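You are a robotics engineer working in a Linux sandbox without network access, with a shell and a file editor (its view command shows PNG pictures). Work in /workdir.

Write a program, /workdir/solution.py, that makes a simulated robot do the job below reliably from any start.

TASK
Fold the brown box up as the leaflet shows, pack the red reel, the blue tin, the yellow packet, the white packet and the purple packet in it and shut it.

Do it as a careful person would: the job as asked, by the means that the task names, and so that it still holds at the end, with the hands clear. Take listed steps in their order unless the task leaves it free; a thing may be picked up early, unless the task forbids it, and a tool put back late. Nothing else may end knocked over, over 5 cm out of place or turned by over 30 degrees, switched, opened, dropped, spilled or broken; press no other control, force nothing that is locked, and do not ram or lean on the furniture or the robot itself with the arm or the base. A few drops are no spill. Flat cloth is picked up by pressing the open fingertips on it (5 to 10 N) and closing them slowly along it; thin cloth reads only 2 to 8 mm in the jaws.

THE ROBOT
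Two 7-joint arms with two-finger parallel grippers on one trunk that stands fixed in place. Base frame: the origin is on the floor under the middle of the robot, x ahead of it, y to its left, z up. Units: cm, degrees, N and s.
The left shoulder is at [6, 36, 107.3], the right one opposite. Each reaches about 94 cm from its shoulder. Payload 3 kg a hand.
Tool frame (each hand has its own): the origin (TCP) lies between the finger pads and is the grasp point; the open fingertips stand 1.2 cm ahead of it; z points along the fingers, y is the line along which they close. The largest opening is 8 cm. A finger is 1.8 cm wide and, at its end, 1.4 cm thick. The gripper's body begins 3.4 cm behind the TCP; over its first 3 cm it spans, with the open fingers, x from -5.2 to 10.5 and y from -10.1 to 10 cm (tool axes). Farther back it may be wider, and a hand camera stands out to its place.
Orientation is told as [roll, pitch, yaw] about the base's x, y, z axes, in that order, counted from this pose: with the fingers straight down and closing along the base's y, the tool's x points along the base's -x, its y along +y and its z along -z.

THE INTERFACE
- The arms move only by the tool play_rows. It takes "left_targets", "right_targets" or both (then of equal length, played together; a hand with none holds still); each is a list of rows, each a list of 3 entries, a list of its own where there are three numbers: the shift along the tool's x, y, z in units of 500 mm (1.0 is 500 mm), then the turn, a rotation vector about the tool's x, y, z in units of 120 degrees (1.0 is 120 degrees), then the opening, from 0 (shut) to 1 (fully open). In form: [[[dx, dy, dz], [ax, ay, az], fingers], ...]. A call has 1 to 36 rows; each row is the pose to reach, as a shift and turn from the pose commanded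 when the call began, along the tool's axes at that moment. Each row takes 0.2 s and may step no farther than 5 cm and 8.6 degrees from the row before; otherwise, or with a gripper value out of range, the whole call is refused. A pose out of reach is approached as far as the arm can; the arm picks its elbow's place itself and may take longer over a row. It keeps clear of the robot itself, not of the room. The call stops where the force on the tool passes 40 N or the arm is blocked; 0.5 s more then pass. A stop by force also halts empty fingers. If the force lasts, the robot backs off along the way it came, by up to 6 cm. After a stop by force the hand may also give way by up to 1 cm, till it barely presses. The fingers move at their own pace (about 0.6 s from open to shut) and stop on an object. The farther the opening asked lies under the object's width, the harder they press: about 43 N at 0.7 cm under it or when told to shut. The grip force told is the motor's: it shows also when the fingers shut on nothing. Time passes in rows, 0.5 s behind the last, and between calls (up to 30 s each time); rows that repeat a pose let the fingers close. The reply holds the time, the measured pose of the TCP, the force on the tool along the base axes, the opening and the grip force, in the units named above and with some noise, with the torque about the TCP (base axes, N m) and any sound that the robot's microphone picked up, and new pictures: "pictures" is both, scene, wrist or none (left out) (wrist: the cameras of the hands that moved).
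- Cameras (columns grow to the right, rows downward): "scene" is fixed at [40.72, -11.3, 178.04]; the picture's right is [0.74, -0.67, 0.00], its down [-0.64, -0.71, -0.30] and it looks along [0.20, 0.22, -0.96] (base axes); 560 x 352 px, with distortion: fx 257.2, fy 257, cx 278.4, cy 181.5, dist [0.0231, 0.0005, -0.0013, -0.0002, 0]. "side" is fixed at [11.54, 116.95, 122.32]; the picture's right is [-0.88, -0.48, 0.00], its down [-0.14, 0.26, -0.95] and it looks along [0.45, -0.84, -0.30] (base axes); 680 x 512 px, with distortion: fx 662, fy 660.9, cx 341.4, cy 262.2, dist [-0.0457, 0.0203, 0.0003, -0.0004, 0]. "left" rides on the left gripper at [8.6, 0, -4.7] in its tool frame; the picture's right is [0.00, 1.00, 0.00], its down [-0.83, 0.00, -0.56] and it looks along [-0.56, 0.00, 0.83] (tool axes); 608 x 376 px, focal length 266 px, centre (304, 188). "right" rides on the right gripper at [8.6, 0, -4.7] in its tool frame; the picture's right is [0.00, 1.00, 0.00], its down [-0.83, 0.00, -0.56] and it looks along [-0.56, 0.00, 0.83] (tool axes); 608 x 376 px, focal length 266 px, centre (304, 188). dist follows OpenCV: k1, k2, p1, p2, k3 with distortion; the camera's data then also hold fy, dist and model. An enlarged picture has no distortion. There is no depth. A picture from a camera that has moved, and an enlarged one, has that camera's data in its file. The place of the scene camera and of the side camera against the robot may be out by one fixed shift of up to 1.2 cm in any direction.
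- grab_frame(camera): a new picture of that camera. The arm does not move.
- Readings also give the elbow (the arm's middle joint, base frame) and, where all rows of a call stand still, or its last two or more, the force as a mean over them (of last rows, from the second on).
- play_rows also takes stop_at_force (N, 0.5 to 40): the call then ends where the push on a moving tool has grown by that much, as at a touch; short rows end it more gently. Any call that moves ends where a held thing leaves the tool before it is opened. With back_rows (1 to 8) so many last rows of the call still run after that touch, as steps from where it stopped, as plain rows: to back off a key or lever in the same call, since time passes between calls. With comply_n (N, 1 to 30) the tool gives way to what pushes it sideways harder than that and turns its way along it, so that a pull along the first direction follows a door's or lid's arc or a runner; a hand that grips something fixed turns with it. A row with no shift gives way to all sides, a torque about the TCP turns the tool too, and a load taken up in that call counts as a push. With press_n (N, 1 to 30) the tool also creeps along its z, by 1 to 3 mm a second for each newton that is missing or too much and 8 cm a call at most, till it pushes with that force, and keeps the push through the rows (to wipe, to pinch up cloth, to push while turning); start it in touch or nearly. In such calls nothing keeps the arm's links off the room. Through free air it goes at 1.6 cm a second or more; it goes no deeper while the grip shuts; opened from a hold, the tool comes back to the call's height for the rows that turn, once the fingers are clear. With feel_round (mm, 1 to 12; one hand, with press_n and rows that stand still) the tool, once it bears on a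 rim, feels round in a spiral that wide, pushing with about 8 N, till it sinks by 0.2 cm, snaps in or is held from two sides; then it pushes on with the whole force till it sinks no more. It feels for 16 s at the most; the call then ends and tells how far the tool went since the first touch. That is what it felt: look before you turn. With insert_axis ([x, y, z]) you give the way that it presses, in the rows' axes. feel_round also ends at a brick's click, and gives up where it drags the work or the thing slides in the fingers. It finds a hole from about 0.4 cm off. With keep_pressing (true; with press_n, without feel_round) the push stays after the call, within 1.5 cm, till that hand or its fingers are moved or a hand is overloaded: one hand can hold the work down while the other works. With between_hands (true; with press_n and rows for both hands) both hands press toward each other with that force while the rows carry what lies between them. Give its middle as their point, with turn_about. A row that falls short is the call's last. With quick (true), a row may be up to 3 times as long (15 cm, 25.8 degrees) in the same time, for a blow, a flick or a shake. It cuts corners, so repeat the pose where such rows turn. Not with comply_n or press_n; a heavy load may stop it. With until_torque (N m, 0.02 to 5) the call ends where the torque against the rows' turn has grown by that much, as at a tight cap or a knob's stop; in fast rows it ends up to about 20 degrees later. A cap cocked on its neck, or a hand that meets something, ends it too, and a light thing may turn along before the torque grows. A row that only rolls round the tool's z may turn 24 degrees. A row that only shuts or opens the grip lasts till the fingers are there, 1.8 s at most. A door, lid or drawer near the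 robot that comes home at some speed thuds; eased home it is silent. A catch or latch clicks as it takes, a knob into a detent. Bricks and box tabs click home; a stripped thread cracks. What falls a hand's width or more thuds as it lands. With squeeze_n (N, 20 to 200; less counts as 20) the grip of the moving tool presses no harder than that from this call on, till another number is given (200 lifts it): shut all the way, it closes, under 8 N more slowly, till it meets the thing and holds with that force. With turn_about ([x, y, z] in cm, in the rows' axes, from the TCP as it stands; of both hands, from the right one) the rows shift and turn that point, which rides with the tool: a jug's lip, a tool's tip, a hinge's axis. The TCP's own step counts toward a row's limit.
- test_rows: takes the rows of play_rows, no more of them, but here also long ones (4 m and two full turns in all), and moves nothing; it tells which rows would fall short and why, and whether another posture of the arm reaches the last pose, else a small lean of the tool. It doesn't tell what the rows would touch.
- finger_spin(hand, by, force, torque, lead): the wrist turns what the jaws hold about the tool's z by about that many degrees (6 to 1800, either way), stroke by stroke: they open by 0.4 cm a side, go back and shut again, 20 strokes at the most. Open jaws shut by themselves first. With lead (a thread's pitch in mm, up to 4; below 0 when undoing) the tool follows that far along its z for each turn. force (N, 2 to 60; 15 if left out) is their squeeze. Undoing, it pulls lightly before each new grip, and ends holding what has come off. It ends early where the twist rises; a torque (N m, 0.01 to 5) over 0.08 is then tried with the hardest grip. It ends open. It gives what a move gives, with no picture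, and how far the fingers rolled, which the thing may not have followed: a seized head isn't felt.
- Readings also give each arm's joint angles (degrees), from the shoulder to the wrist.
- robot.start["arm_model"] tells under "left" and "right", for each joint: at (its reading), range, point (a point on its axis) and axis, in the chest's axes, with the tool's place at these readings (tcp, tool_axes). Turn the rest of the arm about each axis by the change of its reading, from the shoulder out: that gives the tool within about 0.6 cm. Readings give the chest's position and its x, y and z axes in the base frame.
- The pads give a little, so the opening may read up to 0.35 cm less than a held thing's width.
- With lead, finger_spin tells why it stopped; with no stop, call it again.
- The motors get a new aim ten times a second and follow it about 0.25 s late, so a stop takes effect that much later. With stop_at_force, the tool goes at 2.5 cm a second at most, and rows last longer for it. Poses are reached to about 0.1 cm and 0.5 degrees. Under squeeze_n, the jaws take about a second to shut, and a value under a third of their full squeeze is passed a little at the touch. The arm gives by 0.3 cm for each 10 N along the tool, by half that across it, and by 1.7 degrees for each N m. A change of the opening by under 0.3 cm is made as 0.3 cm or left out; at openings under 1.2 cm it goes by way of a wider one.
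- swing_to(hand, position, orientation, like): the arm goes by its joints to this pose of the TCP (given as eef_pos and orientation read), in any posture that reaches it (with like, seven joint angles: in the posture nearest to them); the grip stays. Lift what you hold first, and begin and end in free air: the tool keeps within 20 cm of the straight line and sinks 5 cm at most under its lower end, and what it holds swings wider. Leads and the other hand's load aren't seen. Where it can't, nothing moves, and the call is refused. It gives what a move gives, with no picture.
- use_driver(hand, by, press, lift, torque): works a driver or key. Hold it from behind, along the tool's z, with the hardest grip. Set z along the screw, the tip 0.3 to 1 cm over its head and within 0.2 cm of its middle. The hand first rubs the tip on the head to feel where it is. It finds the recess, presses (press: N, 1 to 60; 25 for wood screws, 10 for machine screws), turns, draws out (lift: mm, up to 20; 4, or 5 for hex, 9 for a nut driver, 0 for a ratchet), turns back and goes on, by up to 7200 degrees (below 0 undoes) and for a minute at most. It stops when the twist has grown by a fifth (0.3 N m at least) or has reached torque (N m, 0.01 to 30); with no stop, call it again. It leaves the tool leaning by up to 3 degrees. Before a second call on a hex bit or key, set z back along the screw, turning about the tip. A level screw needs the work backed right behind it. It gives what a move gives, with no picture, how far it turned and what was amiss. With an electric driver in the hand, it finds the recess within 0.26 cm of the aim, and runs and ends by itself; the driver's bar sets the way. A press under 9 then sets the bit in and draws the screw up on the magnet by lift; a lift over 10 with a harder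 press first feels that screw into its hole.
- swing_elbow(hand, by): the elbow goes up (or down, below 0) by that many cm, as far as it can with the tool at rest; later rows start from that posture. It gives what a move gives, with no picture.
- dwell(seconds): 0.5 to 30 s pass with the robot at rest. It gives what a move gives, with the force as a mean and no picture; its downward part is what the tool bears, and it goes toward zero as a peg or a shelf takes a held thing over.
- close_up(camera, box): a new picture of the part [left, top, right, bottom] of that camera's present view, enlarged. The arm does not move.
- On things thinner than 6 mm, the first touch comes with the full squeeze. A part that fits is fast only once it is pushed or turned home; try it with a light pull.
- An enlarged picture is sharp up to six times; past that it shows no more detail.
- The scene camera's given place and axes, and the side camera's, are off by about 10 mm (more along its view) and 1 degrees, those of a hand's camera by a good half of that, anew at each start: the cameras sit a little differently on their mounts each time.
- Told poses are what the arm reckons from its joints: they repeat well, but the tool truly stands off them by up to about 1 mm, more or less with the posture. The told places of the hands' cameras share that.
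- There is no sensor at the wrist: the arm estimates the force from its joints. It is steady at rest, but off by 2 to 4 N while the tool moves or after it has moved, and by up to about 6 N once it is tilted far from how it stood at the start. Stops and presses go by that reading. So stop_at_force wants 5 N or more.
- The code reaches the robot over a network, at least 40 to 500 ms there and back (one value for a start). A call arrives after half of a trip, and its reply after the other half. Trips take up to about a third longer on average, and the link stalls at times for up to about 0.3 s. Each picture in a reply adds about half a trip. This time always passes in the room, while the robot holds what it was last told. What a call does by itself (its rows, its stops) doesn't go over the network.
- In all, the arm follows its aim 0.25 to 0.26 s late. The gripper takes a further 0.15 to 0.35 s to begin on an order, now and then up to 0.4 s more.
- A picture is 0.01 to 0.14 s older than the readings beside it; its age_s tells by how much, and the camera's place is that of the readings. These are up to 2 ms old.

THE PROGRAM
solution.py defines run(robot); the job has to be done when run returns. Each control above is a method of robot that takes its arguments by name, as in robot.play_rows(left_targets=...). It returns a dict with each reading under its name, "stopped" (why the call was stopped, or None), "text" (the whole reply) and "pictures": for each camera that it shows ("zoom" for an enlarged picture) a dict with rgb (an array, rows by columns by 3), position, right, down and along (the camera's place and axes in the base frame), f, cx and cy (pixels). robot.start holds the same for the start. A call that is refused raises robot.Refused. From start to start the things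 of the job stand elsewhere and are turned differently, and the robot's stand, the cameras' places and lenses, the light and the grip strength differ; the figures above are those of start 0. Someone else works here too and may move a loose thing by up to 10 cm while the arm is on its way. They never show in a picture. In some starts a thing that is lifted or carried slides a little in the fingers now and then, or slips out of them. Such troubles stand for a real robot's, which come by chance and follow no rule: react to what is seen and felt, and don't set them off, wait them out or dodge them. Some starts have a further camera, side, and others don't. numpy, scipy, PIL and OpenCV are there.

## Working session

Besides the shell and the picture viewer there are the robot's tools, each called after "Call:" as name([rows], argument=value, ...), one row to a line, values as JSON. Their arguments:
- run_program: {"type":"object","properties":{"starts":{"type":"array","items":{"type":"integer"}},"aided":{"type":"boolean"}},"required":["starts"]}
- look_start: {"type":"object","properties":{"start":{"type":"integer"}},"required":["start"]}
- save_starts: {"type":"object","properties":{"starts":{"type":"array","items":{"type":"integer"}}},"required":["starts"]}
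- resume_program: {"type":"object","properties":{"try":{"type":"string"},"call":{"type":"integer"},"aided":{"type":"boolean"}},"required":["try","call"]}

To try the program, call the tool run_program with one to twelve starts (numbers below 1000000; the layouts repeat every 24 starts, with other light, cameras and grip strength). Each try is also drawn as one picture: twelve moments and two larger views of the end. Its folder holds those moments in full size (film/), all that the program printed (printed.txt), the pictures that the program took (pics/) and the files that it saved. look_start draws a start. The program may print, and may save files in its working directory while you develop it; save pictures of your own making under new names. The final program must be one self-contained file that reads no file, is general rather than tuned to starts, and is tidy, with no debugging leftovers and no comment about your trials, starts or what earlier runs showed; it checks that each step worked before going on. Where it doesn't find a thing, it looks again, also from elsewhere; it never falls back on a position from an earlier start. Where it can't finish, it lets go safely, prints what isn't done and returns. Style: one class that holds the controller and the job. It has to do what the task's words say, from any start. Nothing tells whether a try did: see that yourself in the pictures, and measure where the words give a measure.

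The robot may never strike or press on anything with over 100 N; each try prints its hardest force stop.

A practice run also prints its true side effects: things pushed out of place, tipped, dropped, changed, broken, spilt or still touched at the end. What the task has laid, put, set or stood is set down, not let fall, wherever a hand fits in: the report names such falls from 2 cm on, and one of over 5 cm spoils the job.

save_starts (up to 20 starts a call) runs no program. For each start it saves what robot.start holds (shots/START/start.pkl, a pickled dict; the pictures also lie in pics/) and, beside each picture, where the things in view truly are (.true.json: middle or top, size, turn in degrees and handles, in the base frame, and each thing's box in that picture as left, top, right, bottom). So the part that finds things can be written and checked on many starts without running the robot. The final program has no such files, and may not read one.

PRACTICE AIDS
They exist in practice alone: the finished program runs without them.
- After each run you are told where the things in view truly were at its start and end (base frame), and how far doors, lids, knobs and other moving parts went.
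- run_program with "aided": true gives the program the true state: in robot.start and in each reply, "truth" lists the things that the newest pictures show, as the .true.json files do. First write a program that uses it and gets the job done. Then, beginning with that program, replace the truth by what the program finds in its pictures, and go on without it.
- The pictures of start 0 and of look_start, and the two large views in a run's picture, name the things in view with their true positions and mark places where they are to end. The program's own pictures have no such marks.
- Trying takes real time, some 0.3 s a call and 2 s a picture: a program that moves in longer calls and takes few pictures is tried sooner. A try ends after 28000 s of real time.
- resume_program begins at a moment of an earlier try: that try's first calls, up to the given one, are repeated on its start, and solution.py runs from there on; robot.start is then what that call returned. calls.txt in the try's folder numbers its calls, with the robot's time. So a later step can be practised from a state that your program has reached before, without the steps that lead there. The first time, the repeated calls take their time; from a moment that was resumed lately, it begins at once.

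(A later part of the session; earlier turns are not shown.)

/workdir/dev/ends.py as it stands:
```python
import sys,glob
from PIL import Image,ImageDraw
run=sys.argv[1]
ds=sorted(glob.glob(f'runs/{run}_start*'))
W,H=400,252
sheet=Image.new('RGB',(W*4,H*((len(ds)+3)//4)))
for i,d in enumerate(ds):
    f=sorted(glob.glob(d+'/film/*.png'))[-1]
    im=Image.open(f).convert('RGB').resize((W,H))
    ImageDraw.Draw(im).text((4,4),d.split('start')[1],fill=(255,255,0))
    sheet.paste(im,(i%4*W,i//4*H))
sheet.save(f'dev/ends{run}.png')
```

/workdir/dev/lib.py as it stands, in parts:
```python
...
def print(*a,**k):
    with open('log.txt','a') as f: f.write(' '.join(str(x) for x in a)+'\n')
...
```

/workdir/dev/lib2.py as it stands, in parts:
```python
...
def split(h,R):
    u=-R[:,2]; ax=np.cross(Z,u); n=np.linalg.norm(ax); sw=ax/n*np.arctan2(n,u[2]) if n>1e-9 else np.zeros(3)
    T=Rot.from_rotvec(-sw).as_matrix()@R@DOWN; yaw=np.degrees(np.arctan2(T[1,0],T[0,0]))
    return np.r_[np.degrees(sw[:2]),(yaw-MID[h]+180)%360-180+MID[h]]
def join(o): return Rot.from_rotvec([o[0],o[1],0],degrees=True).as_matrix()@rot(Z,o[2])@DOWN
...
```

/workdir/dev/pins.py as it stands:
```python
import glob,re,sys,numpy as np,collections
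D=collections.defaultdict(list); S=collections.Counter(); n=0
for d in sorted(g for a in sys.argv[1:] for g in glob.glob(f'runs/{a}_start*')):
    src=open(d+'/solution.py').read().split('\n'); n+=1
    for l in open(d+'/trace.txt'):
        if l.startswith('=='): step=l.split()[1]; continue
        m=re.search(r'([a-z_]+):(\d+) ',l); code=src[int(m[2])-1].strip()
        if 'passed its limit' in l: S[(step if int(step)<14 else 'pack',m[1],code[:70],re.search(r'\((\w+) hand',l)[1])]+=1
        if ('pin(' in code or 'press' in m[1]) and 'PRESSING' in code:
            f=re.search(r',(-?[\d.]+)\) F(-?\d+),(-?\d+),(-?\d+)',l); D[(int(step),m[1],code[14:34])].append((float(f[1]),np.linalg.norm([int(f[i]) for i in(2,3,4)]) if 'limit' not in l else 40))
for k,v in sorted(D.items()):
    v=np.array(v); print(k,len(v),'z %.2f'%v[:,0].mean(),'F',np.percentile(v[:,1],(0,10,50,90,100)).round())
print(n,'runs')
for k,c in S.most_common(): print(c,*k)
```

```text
truly, at the start (base frame, cm): brown box middle [68.2, 1.3, 74.1], turned -164.0 degrees; red reel middle [60.1, 30.5, 74.9], turned -17.0 degrees; brown box inside top [68.2, 1.2, 74.3], turned -164.0 degrees; blue tin middle [69.2, 33.6, 74.9], turned -117.0 degrees; yellow packet middle [85.4, 23.1, 74.9], turned -50.0 degrees; white packet middle [81.8, -36.7, 74.8], turned 180.0 degrees; purple packet middle [74.4, -44.0, 74.9], turned -171.0 degrees; brown box right back ear middle [58.9, -13.0, 74.1], turned to 0.0 degrees (shut 90.0, open 0.0); brown box right lid wing middle [62.9, -23.5, 74.1], turned to 0.0 degrees (shut 90.0, open 0.0); brown box right side middle [55.8, -2.1, 74.1], turned to 0.0 degrees (shut 90.0, open 0.0); brown box back wall middle [71.2, -9.6, 74.1], turned to -0.0 degrees (shut 90.0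, open 0.0); brown box lid middle [74.2, -20.0, 74.1], turned to 0.0 degrees (shut 90.0, open 0.0); brown box lid flap middle [76.9, -30.0, 74.1], turned to 0.0 degrees (shut 90.0, open 0.0); brown box right front ear middle [52.8, 8.7, 74.1], turned to -0.0 degrees (shut 90.0, open 0.0); brown box left lid wing middle [85.6, -17.1, 74.1], turned to 0.0 degrees (shut 90.0, open 0.0); brown box left back ear middle [83.6, -6.1, 74.1], turned to 0.0 degrees (shut 90.0, open 0.0)
truly, at the end (base frame, cm): brown box middle [57.8, 2.7, 74.1], turned 180.0 degrees; red reel middle [62.2, -1.8, 75.2], turned -88.0 degrees; brown box inside top [57.8, 2.5, 74.3], turned 180.0 degrees; blue tin middle [53.4, -1.9, 75.2], turned -160.0 degrees; yellow packet middle [52.2, 5.4, 75.2], turned -89.0 degrees; white packet middle [56.7, 4.4, 75.1], turned -90.0 degrees; purple packet middle [63.3, 5.5, 75.2], turned -90.0 degrees; brown box wall top middle [57.8, 11.0, 79.5], turned to 87.5 degrees (shut 90.0, open 0.0); brown box lid flap middle [57.8, 10.2, 77.3], turned to 87.6 degrees (shut 90.0, open 0.0); brown box front wall middle [57.8, 11.4, 76.8], turned to 89.5 degrees (shut 90.0, open 0.0); brown box inner wall middle [57.8, 10.7, 76.9], turned to 91.7 degrees (shut 90.0, open 0.0); brown box left front ear middle [65.1, 11.0, 76.8], turned to 89.6 degrees (shut 90.0, open 0.0); brown box right front ear middle [50.6, 11.0, 76.8], turned to 89.6 degrees (shut 90.0, open 0.0); brown box lid middle [57.8, 2.0, 79.5], turned to 92.2 degrees (shut 90.0, open 0.0); brown box left lid wing middle [67.3, 2.3, 77.4], turned to 96.0 degrees (shut 90.0, open 0.0); brown box left side middle [68.0, 2.7, 76.8], turned to 89.7 degrees (shut 90.0, open 0.0)
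truly, parts that move: brown box right back ear turns from 90 (shut) to 0 (open) degrees: 0 at the start, -25.7 to 163.6 on the way, 90.1 at the end; brown box right lid wing turns from 90 (shut) to 0 (open) degrees: 0 at the start, 0 to 161.9 on the way, 95.2 at the end; brown box right side turns from 90 (shut) to 0 (open) degrees: 0 at the start, 0 to 145.5 on the way, 90.3 at the end; brown box back wall turns from 90 (shut) to 0 (open) degrees: -0 at the start, -0 to 90.6 on the way, 87.8 at the end; brown box lid turns from 90 (shut) to 0 (open) degrees: 0 at the start, -1.6 to 92.2 on the way, 92.2 at the end; brown box lid flap turns from 90 (shut) to 0 (open) degrees: 0 at the start, 0 to 133.9 on the way, 87.6 at the end; brown box right front ear turns from 90 (shut) to 0 (open) degrees: -0 at the start, -25.8 to 146.3 on the way, 89.6 at the end; brown box left lid wing turns from 90 (shut) to 0 (open) degrees: 0 at the start, 0 to 163.2 on the way, 96 at the end
The box is folded, packed and shut.

start 319: the program ran to its end; ended at 1331 s after 540 calls; force stops 0; side effects: none; picture: runs/093_start319/film.png
truly, at the start (base frame, cm): brown box middle [68.6, -15.7, 74.1], turned 7.0 degrees; red reel middle [52.6, 21.6, 74.9], turned 175.0 degrees; brown box inside top [68.6, -15.5, 74.3], turned 7.0 degrees; blue tin middle [67.1, 29.2, 74.9], turned 21.0 degrees; yellow packet middle [54.1, 30.0, 74.9], turned -96.0 degrees; white packet middle [69.0, -42.6, 74.8], turned 116.0 degrees; purple packet middle [76.4, -52.7, 74.9], turned 46.0 degrees; brown box left front ear middle [57.3, -28.4, 74.1], turned to -0.0 degrees (shut 90.0, open 0.0); brown box left side middle [55.9, -17.2, 74.1], turned to 0.0 degrees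 (shut 90.0, open 0.0); brown box left lid wing middle [54.2, 5.2, 74.1], turned to 0.0 degrees (shut 90.0, open 0.0); brown box front wall middle [70.0, -26.9, 74.1], turned to -0.0 degrees (shut 90.0, open 0.0); brown box wall top middle [70.4, -29.9, 74.1], turned to -0.0 degrees (shut 90.0, open 0.0); brown box inner wall middle [70.7, -32.8, 74.1], turned to -0.0 degrees (shut 90.0, open 0.0); brown box lid flap middle [64.6, 16.6, 74.1], turned to 0.0 degrees (shut 90.0, open 0.0); brown box lid middle [65.9, 6.3, 74.1], turned to 0.0 degrees (shut 90.0, open 0.0); brown box left back ear middle [54.5, -6.1, 74.1], turned to 0.0 degrees (shut 90.0, open 0.0)
truly, at the end (base frame, cm): brown box middle [57.6, 2.7, 74.1], turned -179.0 degrees; red reel middle [61.8, -2.0, 75.2], turned 146.0 degrees; brown box inside top [57.6, 2.5, 74.3], turned -179.0 degrees; blue tin middle [53.2, -2.1, 75.2], turned -42.0 degrees; yellow packet middle [51.7, 5.4, 75.2], turned -90.0 degrees; white packet middle [56.1, 4.5, 75.1], turned 90.0 degrees; purple packet middle [62.7, 5.9, 75.2], turned 92.0 degrees; brown box wall top middle [57.4, 11.0, 79.5], turned to 88.0 degrees (shut 90.0, open 0.0); brown box lid flap middle [57.5, 10.2, 77.3], turned to 87.6 degrees (shut 90.0, open 0.0); brown box front wall middle [57.4, 11.4, 76.8], turned to 89.5 degrees (shut 90.0, open 0.0); brown box inner wall middle [57.5, 10.6, 76.9], turned to 91.2 degrees (shut 90.0, open 0.0); brown box left front ear middle [64.6, 11.1, 76.8], turned to 89.6 degrees (shut 90.0, open 0.0); brown box right front ear middle [50.2, 10.9, 76.8], turned to 89.6 degrees (shut 90.0, open 0.0); brown box lid middle [57.6, 2.0, 79.5], turned to 92.1 degrees (shut 90.0, open 0.0); brown box left lid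 wing middle [67.1, 2.5, 77.4], turned to 94.8 degrees (shut 90.0, open 0.0); brown box left side middle [67.7, 2.9, 76.8], turned to 90.4 degrees (shut 90.0, open 0.0)
truly, parts that move: brown box left front ear turns from 90 (shut) to 0 (open) degrees: -0 at the start, -27.9 to 145.4 on the way, 89.6 at the end; brown box left side turns from 90 (shut) to 0 (open) degrees: 0 at the start, 0 to 146.4 on the way, 90.4 at the end; brown box left lid wing turns from 90 (shut) to 0 (open) degrees: 0 at the start, 0 to 161.2 on the way, 94.8 at the end; brown box front wall turns from 90 (shut) to 0 (open) degrees: -0 at the start, -0.7 to 90.8 on the way, 89.5 at the end; brown box wall top turns from 90 (shut) to 0 (open) degrees: -0 at the start, -0 to 98.4 on the way, 88 at the end; brown box inner wall turns from 90 (shut) to 0 (open) degrees: -0 at the start, -0 to 109.4 on the way, 91.2 at the end; brown box lid flap turns from 90 (shut) to 0 (open) degrees: 0 at the start, 0 to 135.4 on the way, 87.6 at the end; brown box lid turns from 90 (shut) to 0 (open) degrees: 0 at the start, -1.8 to 92.1 on the way, 92.1 at the end
The box is folded, packed and shut.

start 320: the program ran to its end; ended at 1441 s after 521 calls; force stops 0; side effects: none; picture: runs/093_start320/film.png
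truly, at the start (base frame, cm): brown box middle [61.9, 3.7, 74.1], turned -153.0 degrees; red reel middle [60.6, 33.4, 74.9], turned -113.0 degrees; brown box inside top [62.0, 3.5, 74.3], turned -153.0 degrees; blue tin middle [72.0, 31.1, 74.9], turned 172.0 degrees; yellow packet middle [79.8, 27.7, 74.9], turned 117.0 degrees; white packet middle [53.6, -22.0, 74.8], turned -155.0 degrees; purple packet middle [59.4, -37.6, 74.9], turned -49.0 degrees; brown box lid middle [71.8, -16.1, 74.1], turned to 0.0 degrees (shut 90.0, open 0.0); brown box back wall middle [67.0, -6.4, 74.1], turned to -0.0 degrees (shut 90.0, open 0.0); brown box right lid wing middle [61.5, -21.7, 74.1], turned to 0.0 degrees (shut 90.0, open 0.0); brown box right back ear middle [55.5, -12.1, 74.1], turned to 0.0 degrees (shut 90.0, open 0.0); brown box lid flap middle [76.5, -25.3, 74.1], turned to 0.0 degrees (shut 90.0, open 0.0); brown box inner wall middle [54.1, 19.1, 74.1], turned to -0.0 degrees (shut 90.0, open 0.0); brown box left lid wing middle [82.5, -11.1, 74.1], turned to 0.0 degrees (shut 90.0, open 0.0); brown box wall top middle [55.4, 16.5, 74.1], turned to -0.0 degrees (shut 90.0, open 0.0); brown box left back ear middle [78.4, -0.6, 74.1], turned to 0.0 degrees (shut 90.0, open 0.0)
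truly, at the end (base frame, cm): brown box middle [57.5, 2.6, 74.1], turned 179.0 degrees; red reel middle [61.6, -2.1, 75.2], turned -152.0 degrees; brown box inside top [57.5, 2.4, 74.3], turned 179.0 degrees; blue tin middle [53.0, -2.2, 75.2], turned 128.0 degrees; yellow packet middle [52.0, 5.5, 75.2], turned 90.0 degrees; white packet middle [56.4, 4.4, 75.1], turned -90.0 degrees; purple packet middle [63.0, 5.6, 75.2], turned 91.0 degrees; brown box wall top middle [57.6, 10.9, 79.5], turned to 87.2 degrees (shut 90.0, open 0.0); brown box lid flap middle [57.5, 10.1, 77.4], turned to 87.7 degrees (shut 90.0, open 0.0); brown box front wall middle [57.6, 11.2, 76.8], turned to 89.5 degrees (shut 90.0, open 0.0); brown box inner wall middle [57.6, 10.5, 76.9], turned to 92.0 degrees (shut 90.0, open 0.0); brown box left front ear middle [64.8, 10.8, 76.8], turned to 89.6 degrees (shut 90.0, open 0.0); brown box right front ear middle [50.4, 11.0, 76.7], turned to 89.6 degrees (shut 90.0, open 0.0); brown box lid middle [57.5, 1.8, 79.5], turned to 92.0 degrees (shut 90.0, open 0.0); brown box left lid wing middle [66.9, 2.1, 77.5], turned to 95.8 degrees (shut 90.0, open 0.0); brown box left side middle [67.6, 2.4, 76.8], turned to 90.3 degrees (shut 90.0, open 0.0)
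truly, parts that move: brown box lid turns from 90 (shut) to 0 (open) degrees: 0 at the start, -1.7 to 92 on the way, 92 at the end; brown box back wall turns from 90 (shut) to 0 (open) degrees: -0 at the start, -0 to 90.6 on the way, 87.9 at the end; brown box right lid wing turns from 90 (shut) to 0 (open) degrees: 0 at the start, 0 to 160.2 on the way, 94.7 at the end; brown box right back ear turns from 90 (shut) to 0 (open) degrees: 0 at the start, -24.3 to 161.3 on the way, 89.8 at the end; brown box lid flap turns from 90 (shut) to 0 (open) degrees: 0 at the start, 0 to 135.6 on the way, 87.7 at the end; brown box inner wall turns from 90 (shut) to 0 (open) degrees: -0 at the start, -0.1 to 109.6 on the way, 92 at the end; brown box left lid wing turns from 90 (shut) to 0 (open) degrees: 0 at the start, 0 to 162 on the way, 95.8 at the end; brown box wall top turns from 90 (shut) to 0 (open) degrees: -0 at the start, -0.2 to 98.2 on the way, 87.2 at the end
The box is folded, packed and shut.

start 321: the program ran to its end; ended at 1302 s after 483 calls; force stops 0; side effects: none; picture: runs/093_start321/film.png
truly, at the start (base frame, cm): brown box middle [66.5, 3.1, 74.1], turned 153.0 degrees; red reel middle [76.9, 34.7, 74.9], turned -82.0 degrees; brown box inside top [66.4, 2.9, 74.3], turned 153.0 degrees; blue tin middle [93.0, 42.9, 74.9], turned 72.0 degrees; yellow packet middle [64.1, 34.8, 74.9], turned -116.0 degrees; white packet middle [90.7, -40.4, 74.8], turned -73.0 degrees; purple packet middle [64.8, -38.3, 74.9], turned -97.0 degrees; brown box right front ear middle [60.2, 18.9, 74.1], turned to -0.0 degrees (shut 90.0, open 0.0); brown box right side middle [55.0, 8.9, 74.1], turned to 0.0 degrees (shut 90.0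, open 0.0); brown box wall top middle [73.0, 15.8, 74.1], turned to -0.0 degrees (shut 90.0, open 0.0); brown box front wall middle [71.6, 13.2, 74.1], turned to -0.0 degrees (shut 90.0, open 0.0); brown box lid middle [56.5, -16.7, 74.1], turned to -0.0 degrees (shut 90.0, open 0.0); brown box inner wall middle [74.3, 18.5, 74.1], turned to -0.0 degrees (shut 90.0, open 0.0); brown box right lid wing middle [45.8, -11.6, 74.1], turned to 0.0 degrees (shut 90.0, open 0.0); brown box back wall middle [61.3, -7.0, 74.1], turned to -0.0 degrees (shut 90.0, open 0.0); brown box lid flap middle [51.8, -25.9, 74.1], turned to 0.0 degrees (shut 90.0, open 0.0)
truly, at the end (base frame, cm): brown box middle [62.4, 2.6, 74.1], turned 180.0 degrees; red reel middle [66.6, -2.0, 75.2], turned -123.0 degrees; brown box inside top [62.4, 2.5, 74.3], turned 180.0 degrees; blue tin middle [57.8, -2.0, 75.2], turned 30.0 degrees; yellow packet middle [56.5, 5.5, 75.2], turned -90.0 degrees; white packet middle [61.0, 4.4, 75.1], turned 89.0 degrees; purple packet middle [67.7, 5.7, 75.2], turned -90.0 degrees; brown box wall top middle [62.5, 11.0, 79.5], turned to 88.1 degrees (shut 90.0, open 0.0); brown box lid flap middle [62.4, 10.2, 77.3], turned to 87.8 degrees (shut 90.0, open 0.0); brown box front wall middle [62.5, 11.3, 76.8], turned to 89.5 degrees (shut 90.0, open 0.0); brown box inner wall middle [62.5, 10.6, 76.9], turned to 91.2 degrees (shut 90.0, open 0.0); brown box left front ear middle [69.7, 10.9, 76.8], turned to 89.6 degrees (shut 90.0, open 0.0); brown box right front ear middle [55.3, 11.0, 76.8], turned to 89.6 degrees (shut 90.0, open 0.0); brown box lid middle [62.4, 1.9, 79.5], turned to 91.9 degrees (shut 90.0, open 0.0); brown box left lid wing middle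 [71.9, 2.2, 77.5], turned to 96.5 degrees (shut 90.0, open 0.0); brown box left side middle [72.6, 2.6, 76.8], turned to 90.1 degrees (shut 90.0, open 0.0)
truly, parts that move: brown box right front ear turns from 90 (shut) to 0 (open) degrees: -0 at the start, -23.1 to 143.8 on the way, 89.6 at the end; brown box right side turns from 90 (shut) to 0 (open) degrees: 0 at the start, 0 to 144.6 on the way, 90.7 at the end; brown box wall top turns from 90 (shut) to 0 (open) degrees: -0 at the start, -0 to 98.5 on the way, 88.1 at the end; brown box front wall turns from 90 (shut) to 0 (open) degrees: -0 at the start, -0.5 to 90.6 on the way, 89.5 at the end; brown box lid turns from 90 (shut) to 0 (open) degrees: -0 at the start, -1.6 to 91.9 on the way, 91.9 at the end; brown box inner wall turns from 90 (shut) to 0 (open) degrees: -0 at the start, -0 to 109 on the way, 91.2 at the end; brown box right lid wing turns from 90 (shut) to 0 (open) degrees: 0 at the start, 0 to 163.2 on the way, 96.3 at the end; brown box back wall turns from 90 (shut) to 0 (open) degrees: -0 at the start, -0 to 90.7 on the way, 88 at the end
The box is folded, packed and shut.

start 322: the program ran to its end; ended at 1244 s after 467 calls; force stops 0; side effects: none; picture: runs/093_start322/film.png
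truly, at the start (base frame, cm): brown box middle [62.7, 7.9, 74.1], turned 167.0 degrees; red reel middle [82.7, 36.8, 74.9], turned -134.0 degrees; brown box inside top [62.6, 7.8, 74.3], turned 167.0 degrees; blue tin middle [65.1, 38.9, 74.9], turned 79.0 degrees; yellow packet middle [60.3, 51.4, 74.9], turned 111.0 degrees; white packet middle [59.3, -43.6, 74.8], turned -60.0 degrees; purple packet middle [80.1, -14.3, 74.9], turned -37.0 degrees; brown box lid middle [57.6, -13.6, 74.1], turned to 0.0 degrees (shut 90.0, open 0.0); brown box left lid wing middle [68.9, -16.6, 74.1], turned to 0.0 degrees (shut 90.0, open 0.0); brown box lid flap middle [55.2, -23.7, 74.1], turned to 0.0 degrees (shut 90.0, open 0.0); brown box back wall middle [60.1, -3.1, 74.1], turned to -0.0 degrees (shut 90.0, open 0.0); brown box right lid wing middle [46.0, -11.2, 74.1], turned to 0.0 degrees (shut 90.0, open 0.0); brown box left back ear middle [72.5, -6.0, 74.1], turned to 0.0 degrees (shut 90.0, open 0.0); brown box right front ear middle [52.8, 21.8, 74.1], turned to -0.0 degrees (shut 90.0, open 0.0); brown box right back ear middle [47.6, -0.1, 74.1], turned to 0.0 degrees (shut 90.0, open 0.0); brown box right side middle [50.2, 10.9, 74.1], turned to 0.0 degrees (shut 90.0, open 0.0)
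truly, at the end (base frame, cm): brown box middle [57.6, 2.5, 74.1], turned 179.0 degrees; red reel middle [61.7, -2.0, 75.2], turned -175.0 degrees; brown box inside top [57.6, 2.3, 74.3], turned 179.0 degrees; blue tin middle [53.1, -2.1, 75.2], turned 36.0 degrees; yellow packet middle [52.1, 5.5, 75.2], turned 89.0 degrees; white packet middle [56.5, 4.3, 75.1], turned 89.0 degrees; purple packet middle [63.0, 5.3, 75.2], turned 89.0 degrees; brown box wall top middle [57.8, 10.8, 79.5], turned to 89.3 degrees (shut 90.0, open 0.0); brown box lid flap middle [57.8, 10.0, 77.3], turned to 87.7 degrees (shut 90.0, open 0.0); brown box front wall middle [57.8, 11.2, 76.8], turned to 89.5 degrees (shut 90.0, open 0.0); brown box inner wall middle [57.8, 10.5, 76.9], turned to 90.0 degrees (shut 90.0, open 0.0); brown box left front ear middle [65.0, 10.7, 76.8], turned to 89.6 degrees (shut 90.0, open 0.0); brown box right front ear middle [50.6, 11.0, 76.8], turned to 89.6 degrees (shut 90.0, open 0.0); brown box lid middle [57.6, 1.8, 79.5], turned to 92.0 degrees (shut 90.0, open 0.0); brown box left lid wing middle [67.1, 1.9, 77.4], turned to 95.8 degrees (shut 90.0, open 0.0); brown box left side middle [67.8, 2.3, 76.8], turned to 90.3 degrees (shut 90.0, open 0.0)
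truly, parts that move: brown box lid turns from 90 (shut) to 0 (open) degrees: 0 at the start, -1.8 to 92 on the way, 92 at the end; brown box left lid wing turns from 90 (shut) to 0 (open) degrees: 0 at the start, 0 to 162.6 on the way, 95.8 at the end; brown box lid flap turns from 90 (shut) to 0 (open) degrees: 0 at the start, 0 to 134.1 on the way, 87.7 at the end; brown box back wall turns from 90 (shut) to 0 (open) degrees: -0 at the start, -0 to 90.6 on the way, 87.6 at the end; brown box right lid wing turns from 90 (shut) to 0 (open) degrees: 0 at the start, 0 to 162.3 on the way, 95.7 at the end; brown box left back ear turns from 90 (shut) to 0 (open) degrees: 0 at the start, -25.9 to 161.9 on the way, 94.7 at the end; brown box right front ear turns from 90 (shut) to 0 (open) degrees: -0 at the start, -25.9 to 143.7 on the way, 89.6 at the end; brown box right back ear turns from 90 (shut) to 0 (open) degrees: 0 at the start, -25.9 to 163.2 on the way, 90.6 at the end
The box is folded, packed and shut.

start 323: the program ran to its end; ended at 1226 s after 480 calls; force stops 0; side effects: none; picture: runs/093_start323/film.png
truly, at the start (base frame, cm): brown box middle [64.5, 11.7, 74.1], turned 176.0 degrees; red reel middle [70.8, 39.1, 74.9], turned 61.0 degrees; brown box inside top [64.5, 11.5, 74.3], turned 176.0 degrees; blue tin middle [50.8, 50.3, 74.9], turned -101.0 degrees; yellow packet middle [84.8, 42.5, 74.9], turned 101.0 degrees; white packet middle [73.2, -29.2, 74.8], turned -129.0 degrees; purple packet middle [55.2, -41.6, 74.9], turned 6.0 degrees; brown box lid flap middle [62.5, -20.7, 74.1], turned to 0.0 degrees (shut 90.0, open 0.0); brown box lid middle [63.2, -10.4, 74.1], turned to 0.0 degrees (shut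 90.0, open 0.0); brown box left lid wing middle [74.9, -11.4, 74.1], turned to 0.0 degrees (shut 90.0, open 0.0); brown box right lid wing middle [51.4, -10.0, 74.1], turned to 0.0 degrees (shut 90.0, open 0.0); brown box back wall middle [63.8, 0.4, 74.1], turned to -0.0 degrees (shut 90.0, open 0.0); brown box left back ear middle [76.6, -0.3, 74.1], turned to 0.0 degrees (shut 90.0, open 0.0); brown box inner wall middle [65.6, 28.9, 74.1], turned to -0.0 degrees (shut 90.0, open 0.0); brown box right front ear middle [52.5, 23.7, 74.1], turned to -0.0 degrees (shut 90.0, open 0.0); brown box wall top middle [65.4, 26.0, 74.1], turned to -0.0 degrees (shut 90.0, open 0.0)
truly, at the end (base frame, cm): brown box middle [57.5, 2.7, 74.1], turned 180.0 degrees; red reel middle [61.6, -1.8, 75.2], turned 5.0 degrees; brown box inside top [57.5, 2.6, 74.3], turned 180.0 degrees; blue tin middle [53.1, -2.0, 75.2], turned -145.0 degrees; yellow packet middle [51.8, 5.6, 75.2], turned 90.0 degrees; white packet middle [56.2, 4.6, 75.1], turned 90.0 degrees; purple packet middle [62.8, 5.8, 75.2], turned 90.0 degrees; brown box wall top middle [57.6, 11.1, 79.5], turned to 89.2 degrees (shut 90.0, open 0.0); brown box lid flap middle [57.6, 10.2, 77.4], turned to 87.8 degrees (shut 90.0, open 0.0); brown box front wall middle [57.6, 11.4, 76.8], turned to 89.5 degrees (shut 90.0, open 0.0); brown box inner wall middle [57.6, 10.7, 76.9], turned to 90.0 degrees (shut 90.0, open 0.0); brown box left front ear middle [64.8, 11.0, 76.8], turned to 89.6 degrees (shut 90.0, open 0.0); brown box right front ear middle [50.4, 11.1, 76.8], turned to 89.6 degrees (shut 90.0, open 0.0); brown box lid middle [57.5, 2.0, 79.5], turned to 91.9 degrees (shut 90.0, open 0.0); brown box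 left lid wing middle [67.0, 2.3, 77.5], turned to 95.6 degrees (shut 90.0, open 0.0); brown box left side middle [67.7, 2.6, 76.8], turned to 90.3 degrees (shut 90.0, open 0.0)
truly, parts that move: brown box lid flap turns from 90 (shut) to 0 (open) degrees: 0 at the start, 0 to 134.6 on the way, 87.8 at the end; brown box lid turns from 90 (shut) to 0 (open) degrees: 0 at the start, -1.7 to 91.9 on the way, 91.9 at the end; brown box left lid wing turns from 90 (shut) to 0 (open) degrees: 0 at the start, 0 to 162.1 on the way, 95.6 at the end; brown box right lid wing turns from 90 (shut) to 0 (open) degrees: 0 at the start, 0 to 161.1 on the way, 94.8 at the end; brown box back wall turns from 90 (shut) to 0 (open) degrees: -0 at the start, -0 to 90.6 on the way, 87.9 at the end; brown box left back ear turns from 90 (shut) to 0 (open) degrees: 0 at the start, -26.3 to 162.7 on the way, 93.4 at the end; brown box inner wall turns from 90 (shut) to 0 (open) degrees: -0 at the start, -0 to 109.3 on the way, 90 at the end; brown box right front ear turns from 90 (shut) to 0 (open) degrees: -0 at the start, -24.5 to 146.1 on the way, 89.6 at the end
The box is folded, packed and shut.
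```

```bash
cd /workdir && python3 dev/ends.py 093; cmp solution.py dev/good092.py && cmp solution.py runs/093_start323/solution.py && echo same; head -3 runs/093_start316/calls.txt | cut -c1-250; python3 dev/pins.py 092 093 2>&1 | cut -c1-200 | head -20; echo; for d in runs/092_start* runs/093_start*; do echo "$d held:$(grep -ci 'held thing\|left the tool' $d/calls.txt) thud:$(grep -ci thud $d/calls.txt) grips:$(grep -c 'squeeze_n' $d/calls.txt)"; done
```

```text
same
1 4.0 s play_rows
2 8.9 s swing_to
3 13.7 s swing_to
Traceback (most recent call last):
  File "/workdir/dev/pins.py", line 5, in <module>
    for l in open(d+'/trace.txt'):
             ~~~~^^^^^^^^^^^^^^^^
FileNotFoundError: [Errno 2] No such file or directory: 'runs/092_start300/trace.txt'

runs/092_start300 held:0 thud:0 grips:0
runs/092_start301 held:0 thud:0 grips:0
runs/092_start302 held:0 thud:0 grips:0
runs/092_start303 held:0 thud:0 grips:0
runs/092_start304 held:0 thud:0 grips:0
runs/092_start305 held:0 thud:0 grips:0
runs/092_start306 held:0 thud:0 grips:0
runs/092_start307 held:0 thud:0 grips:0
runs/092_start308 held:0 thud:0 grips:0
runs/092_start309 held:0 thud:0 grips:0
runs/092_start310 held:0 thud:0 grips:0
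runs/092_start311 held:0 thud:0 grips:0
runs/093_start312 held:0 thud:0 grips:0
runs/093_start313 held:0 thud:0 grips:0
runs/093_start314 held:0 thud:0 grips:0
runs/093_start315 held:0 thud:0 grips:0
runs/093_start316 held:0 thud:0 grips:0
runs/093_start317 held:0 thud:0 grips:0
runs/093_start318 held:0 thud:0 grips:0
runs/093_start319 held:0 thud:0 grips:0
runs/093_start320 held:0 thud:0 grips:0
runs/093_start321 held:0 thud:0 grips:0
runs/093_start322 held:0 thud:0 grips:0
runs/093_start323 held:0 thud:0 grips:0
```

View /workdir/dev/ends093.png

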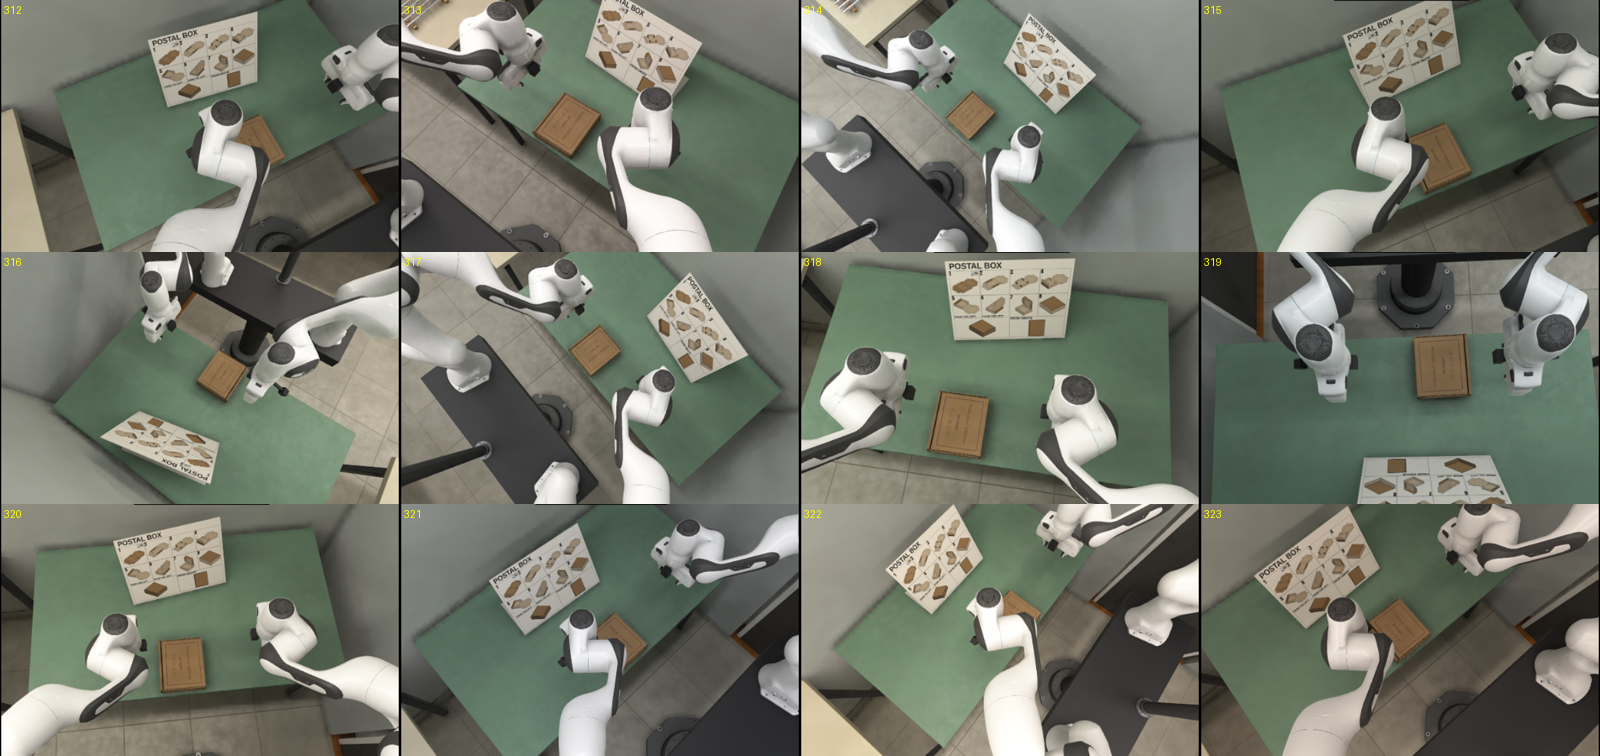

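```bash
cd /workdir && ls runs/093_start316/pics | head -8; python3 - <<'EOF'
import glob,os,re
for d in sorted(glob.glob('runs/09[23]_start*')):
    seq=''.join(os.path.basename(f).split('_')[1][0] for f in sorted(glob.glob(d+'/pics/*.png')+glob.glob(d+'/pics/*.jpg')))
    calls=[l.split()[3] for l in open(d+'/calls.txt') if len(l.split())>3]
    c=''.join({'grab_frame':'g','play_rows':'p','swing_to':'s','dwell':'d'}.get(x,'?') for x in calls)
    print(d[5:],len(seq),c.count('g'),'looks inside:',len(re.findall(r'(?=gggpg[^g])',c)))
EOF
```

```text
000_left.json
000_left.png
000_right.json
000_right.png
000_scene.json
000_scene.png
000_side.json
000_side.png
092_start300 108 104 looks inside: 5
092_start301 115 111 looks inside: 5
092_start302 112 108 looks inside: 5
092_start303 157 153 looks inside: 8
092_start304 113 109 looks inside: 5
092_start305 118 114 looks inside: 6
092_start306 115 111 looks inside: 5
092_start307 113 109 looks inside: 5
092_start308 118 114 looks inside: 6
092_start309 120 116 looks inside: 6
092_start310 120 116 looks inside: 6
092_start311 117 113 looks inside: 5
093_start312 116 112 looks inside: 5
093_start313 112 108 looks inside: 5
093_start314 121 117 looks inside: 6
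093_start315 113 109 looks inside: 5
093_start316 126 122 looks inside: 6
093_start317 110 106 looks inside: 5
093_start318 111 107 looks inside: 5
093_start319 131 127 looks inside: 6
093_start320 126 122 looks inside: 7
093_start321 115 111 looks inside: 5
093_start322 110 106 looks inside: 5
093_start323 112 108 looks inside: 5
```

```bash
cd /workdir && python3 - <<'EOF'
import glob,os,re
from PIL import Image,ImageDraw
runs=['092_start303','092_start305','092_start308','092_start309','092_start310','093_start314','093_start316','093_start319','093_start320']
W,H=228,141
M=Image.new('RGB',(8*W,len(runs)*H))
for r,d in enumerate(runs):
    d='runs/'+d
    files=[f for f in sorted(glob.glob(d+'/pics/*.png')) if not os.path.basename(f).startswith('000')]
    calls=[l.split()[3] for l in open(d+'/calls.txt') if len(l.split())>3]
    c=''.join({'grab_frame':'g','play_rows':'p','swing_to':'s','dwell':'d'}.get(x,'?') for x in calls)
    for k,m in enumerate(re.finditer(r'(?=gggpg[^g])',c)):
        i=c[:m.start()+4].count('g'); im=Image.open(files[i]).convert('RGB').resize((W,H)); ImageDraw.Draw(im).text((2,2),d[-3:]+' '+os.path.basename(files[i]),fill='yellow'); M.paste(im,(k*W,r*H))
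M.save('dev/inside093.png')
EOF
```

```text
(no output)
```

View /workdir/dev/inside093.png

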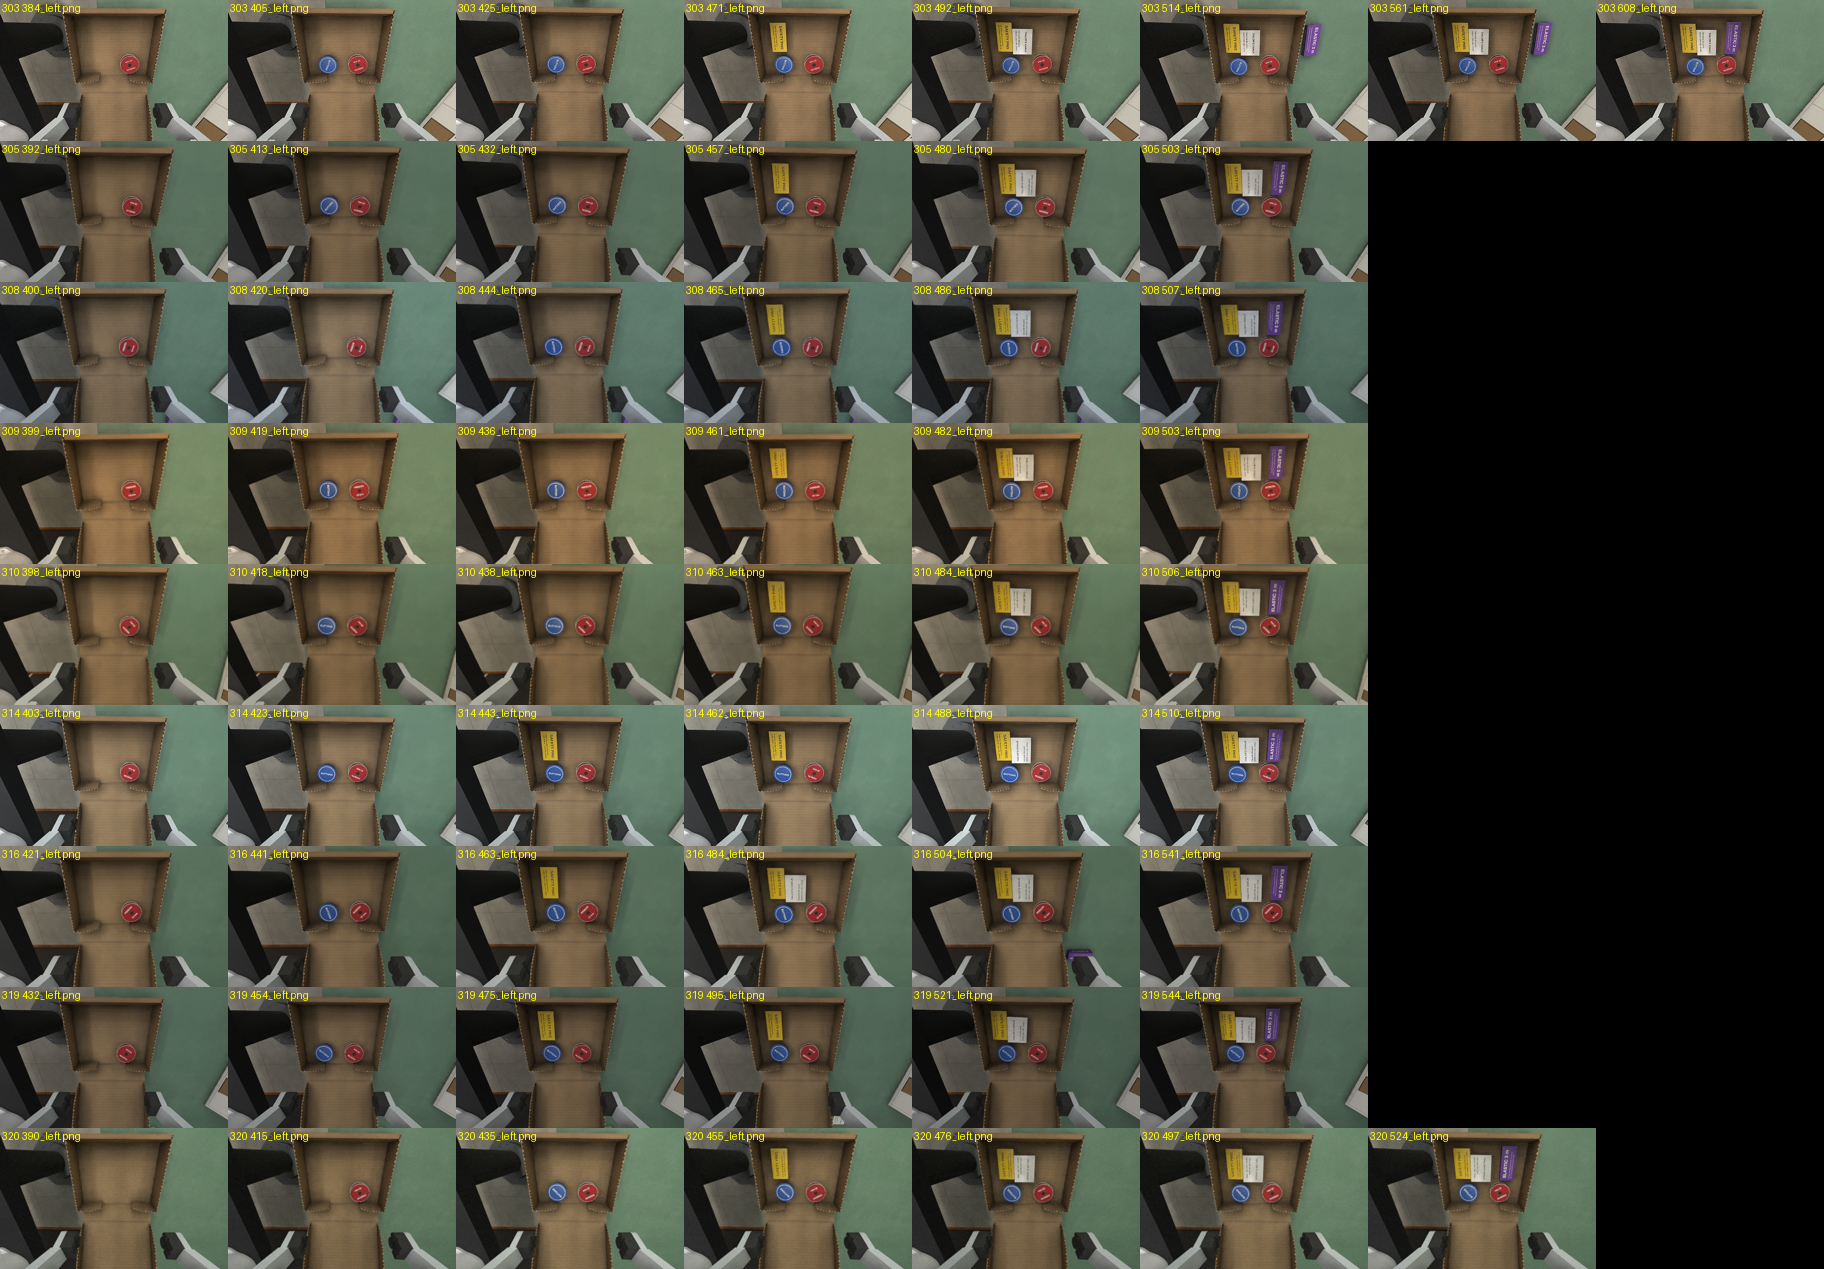

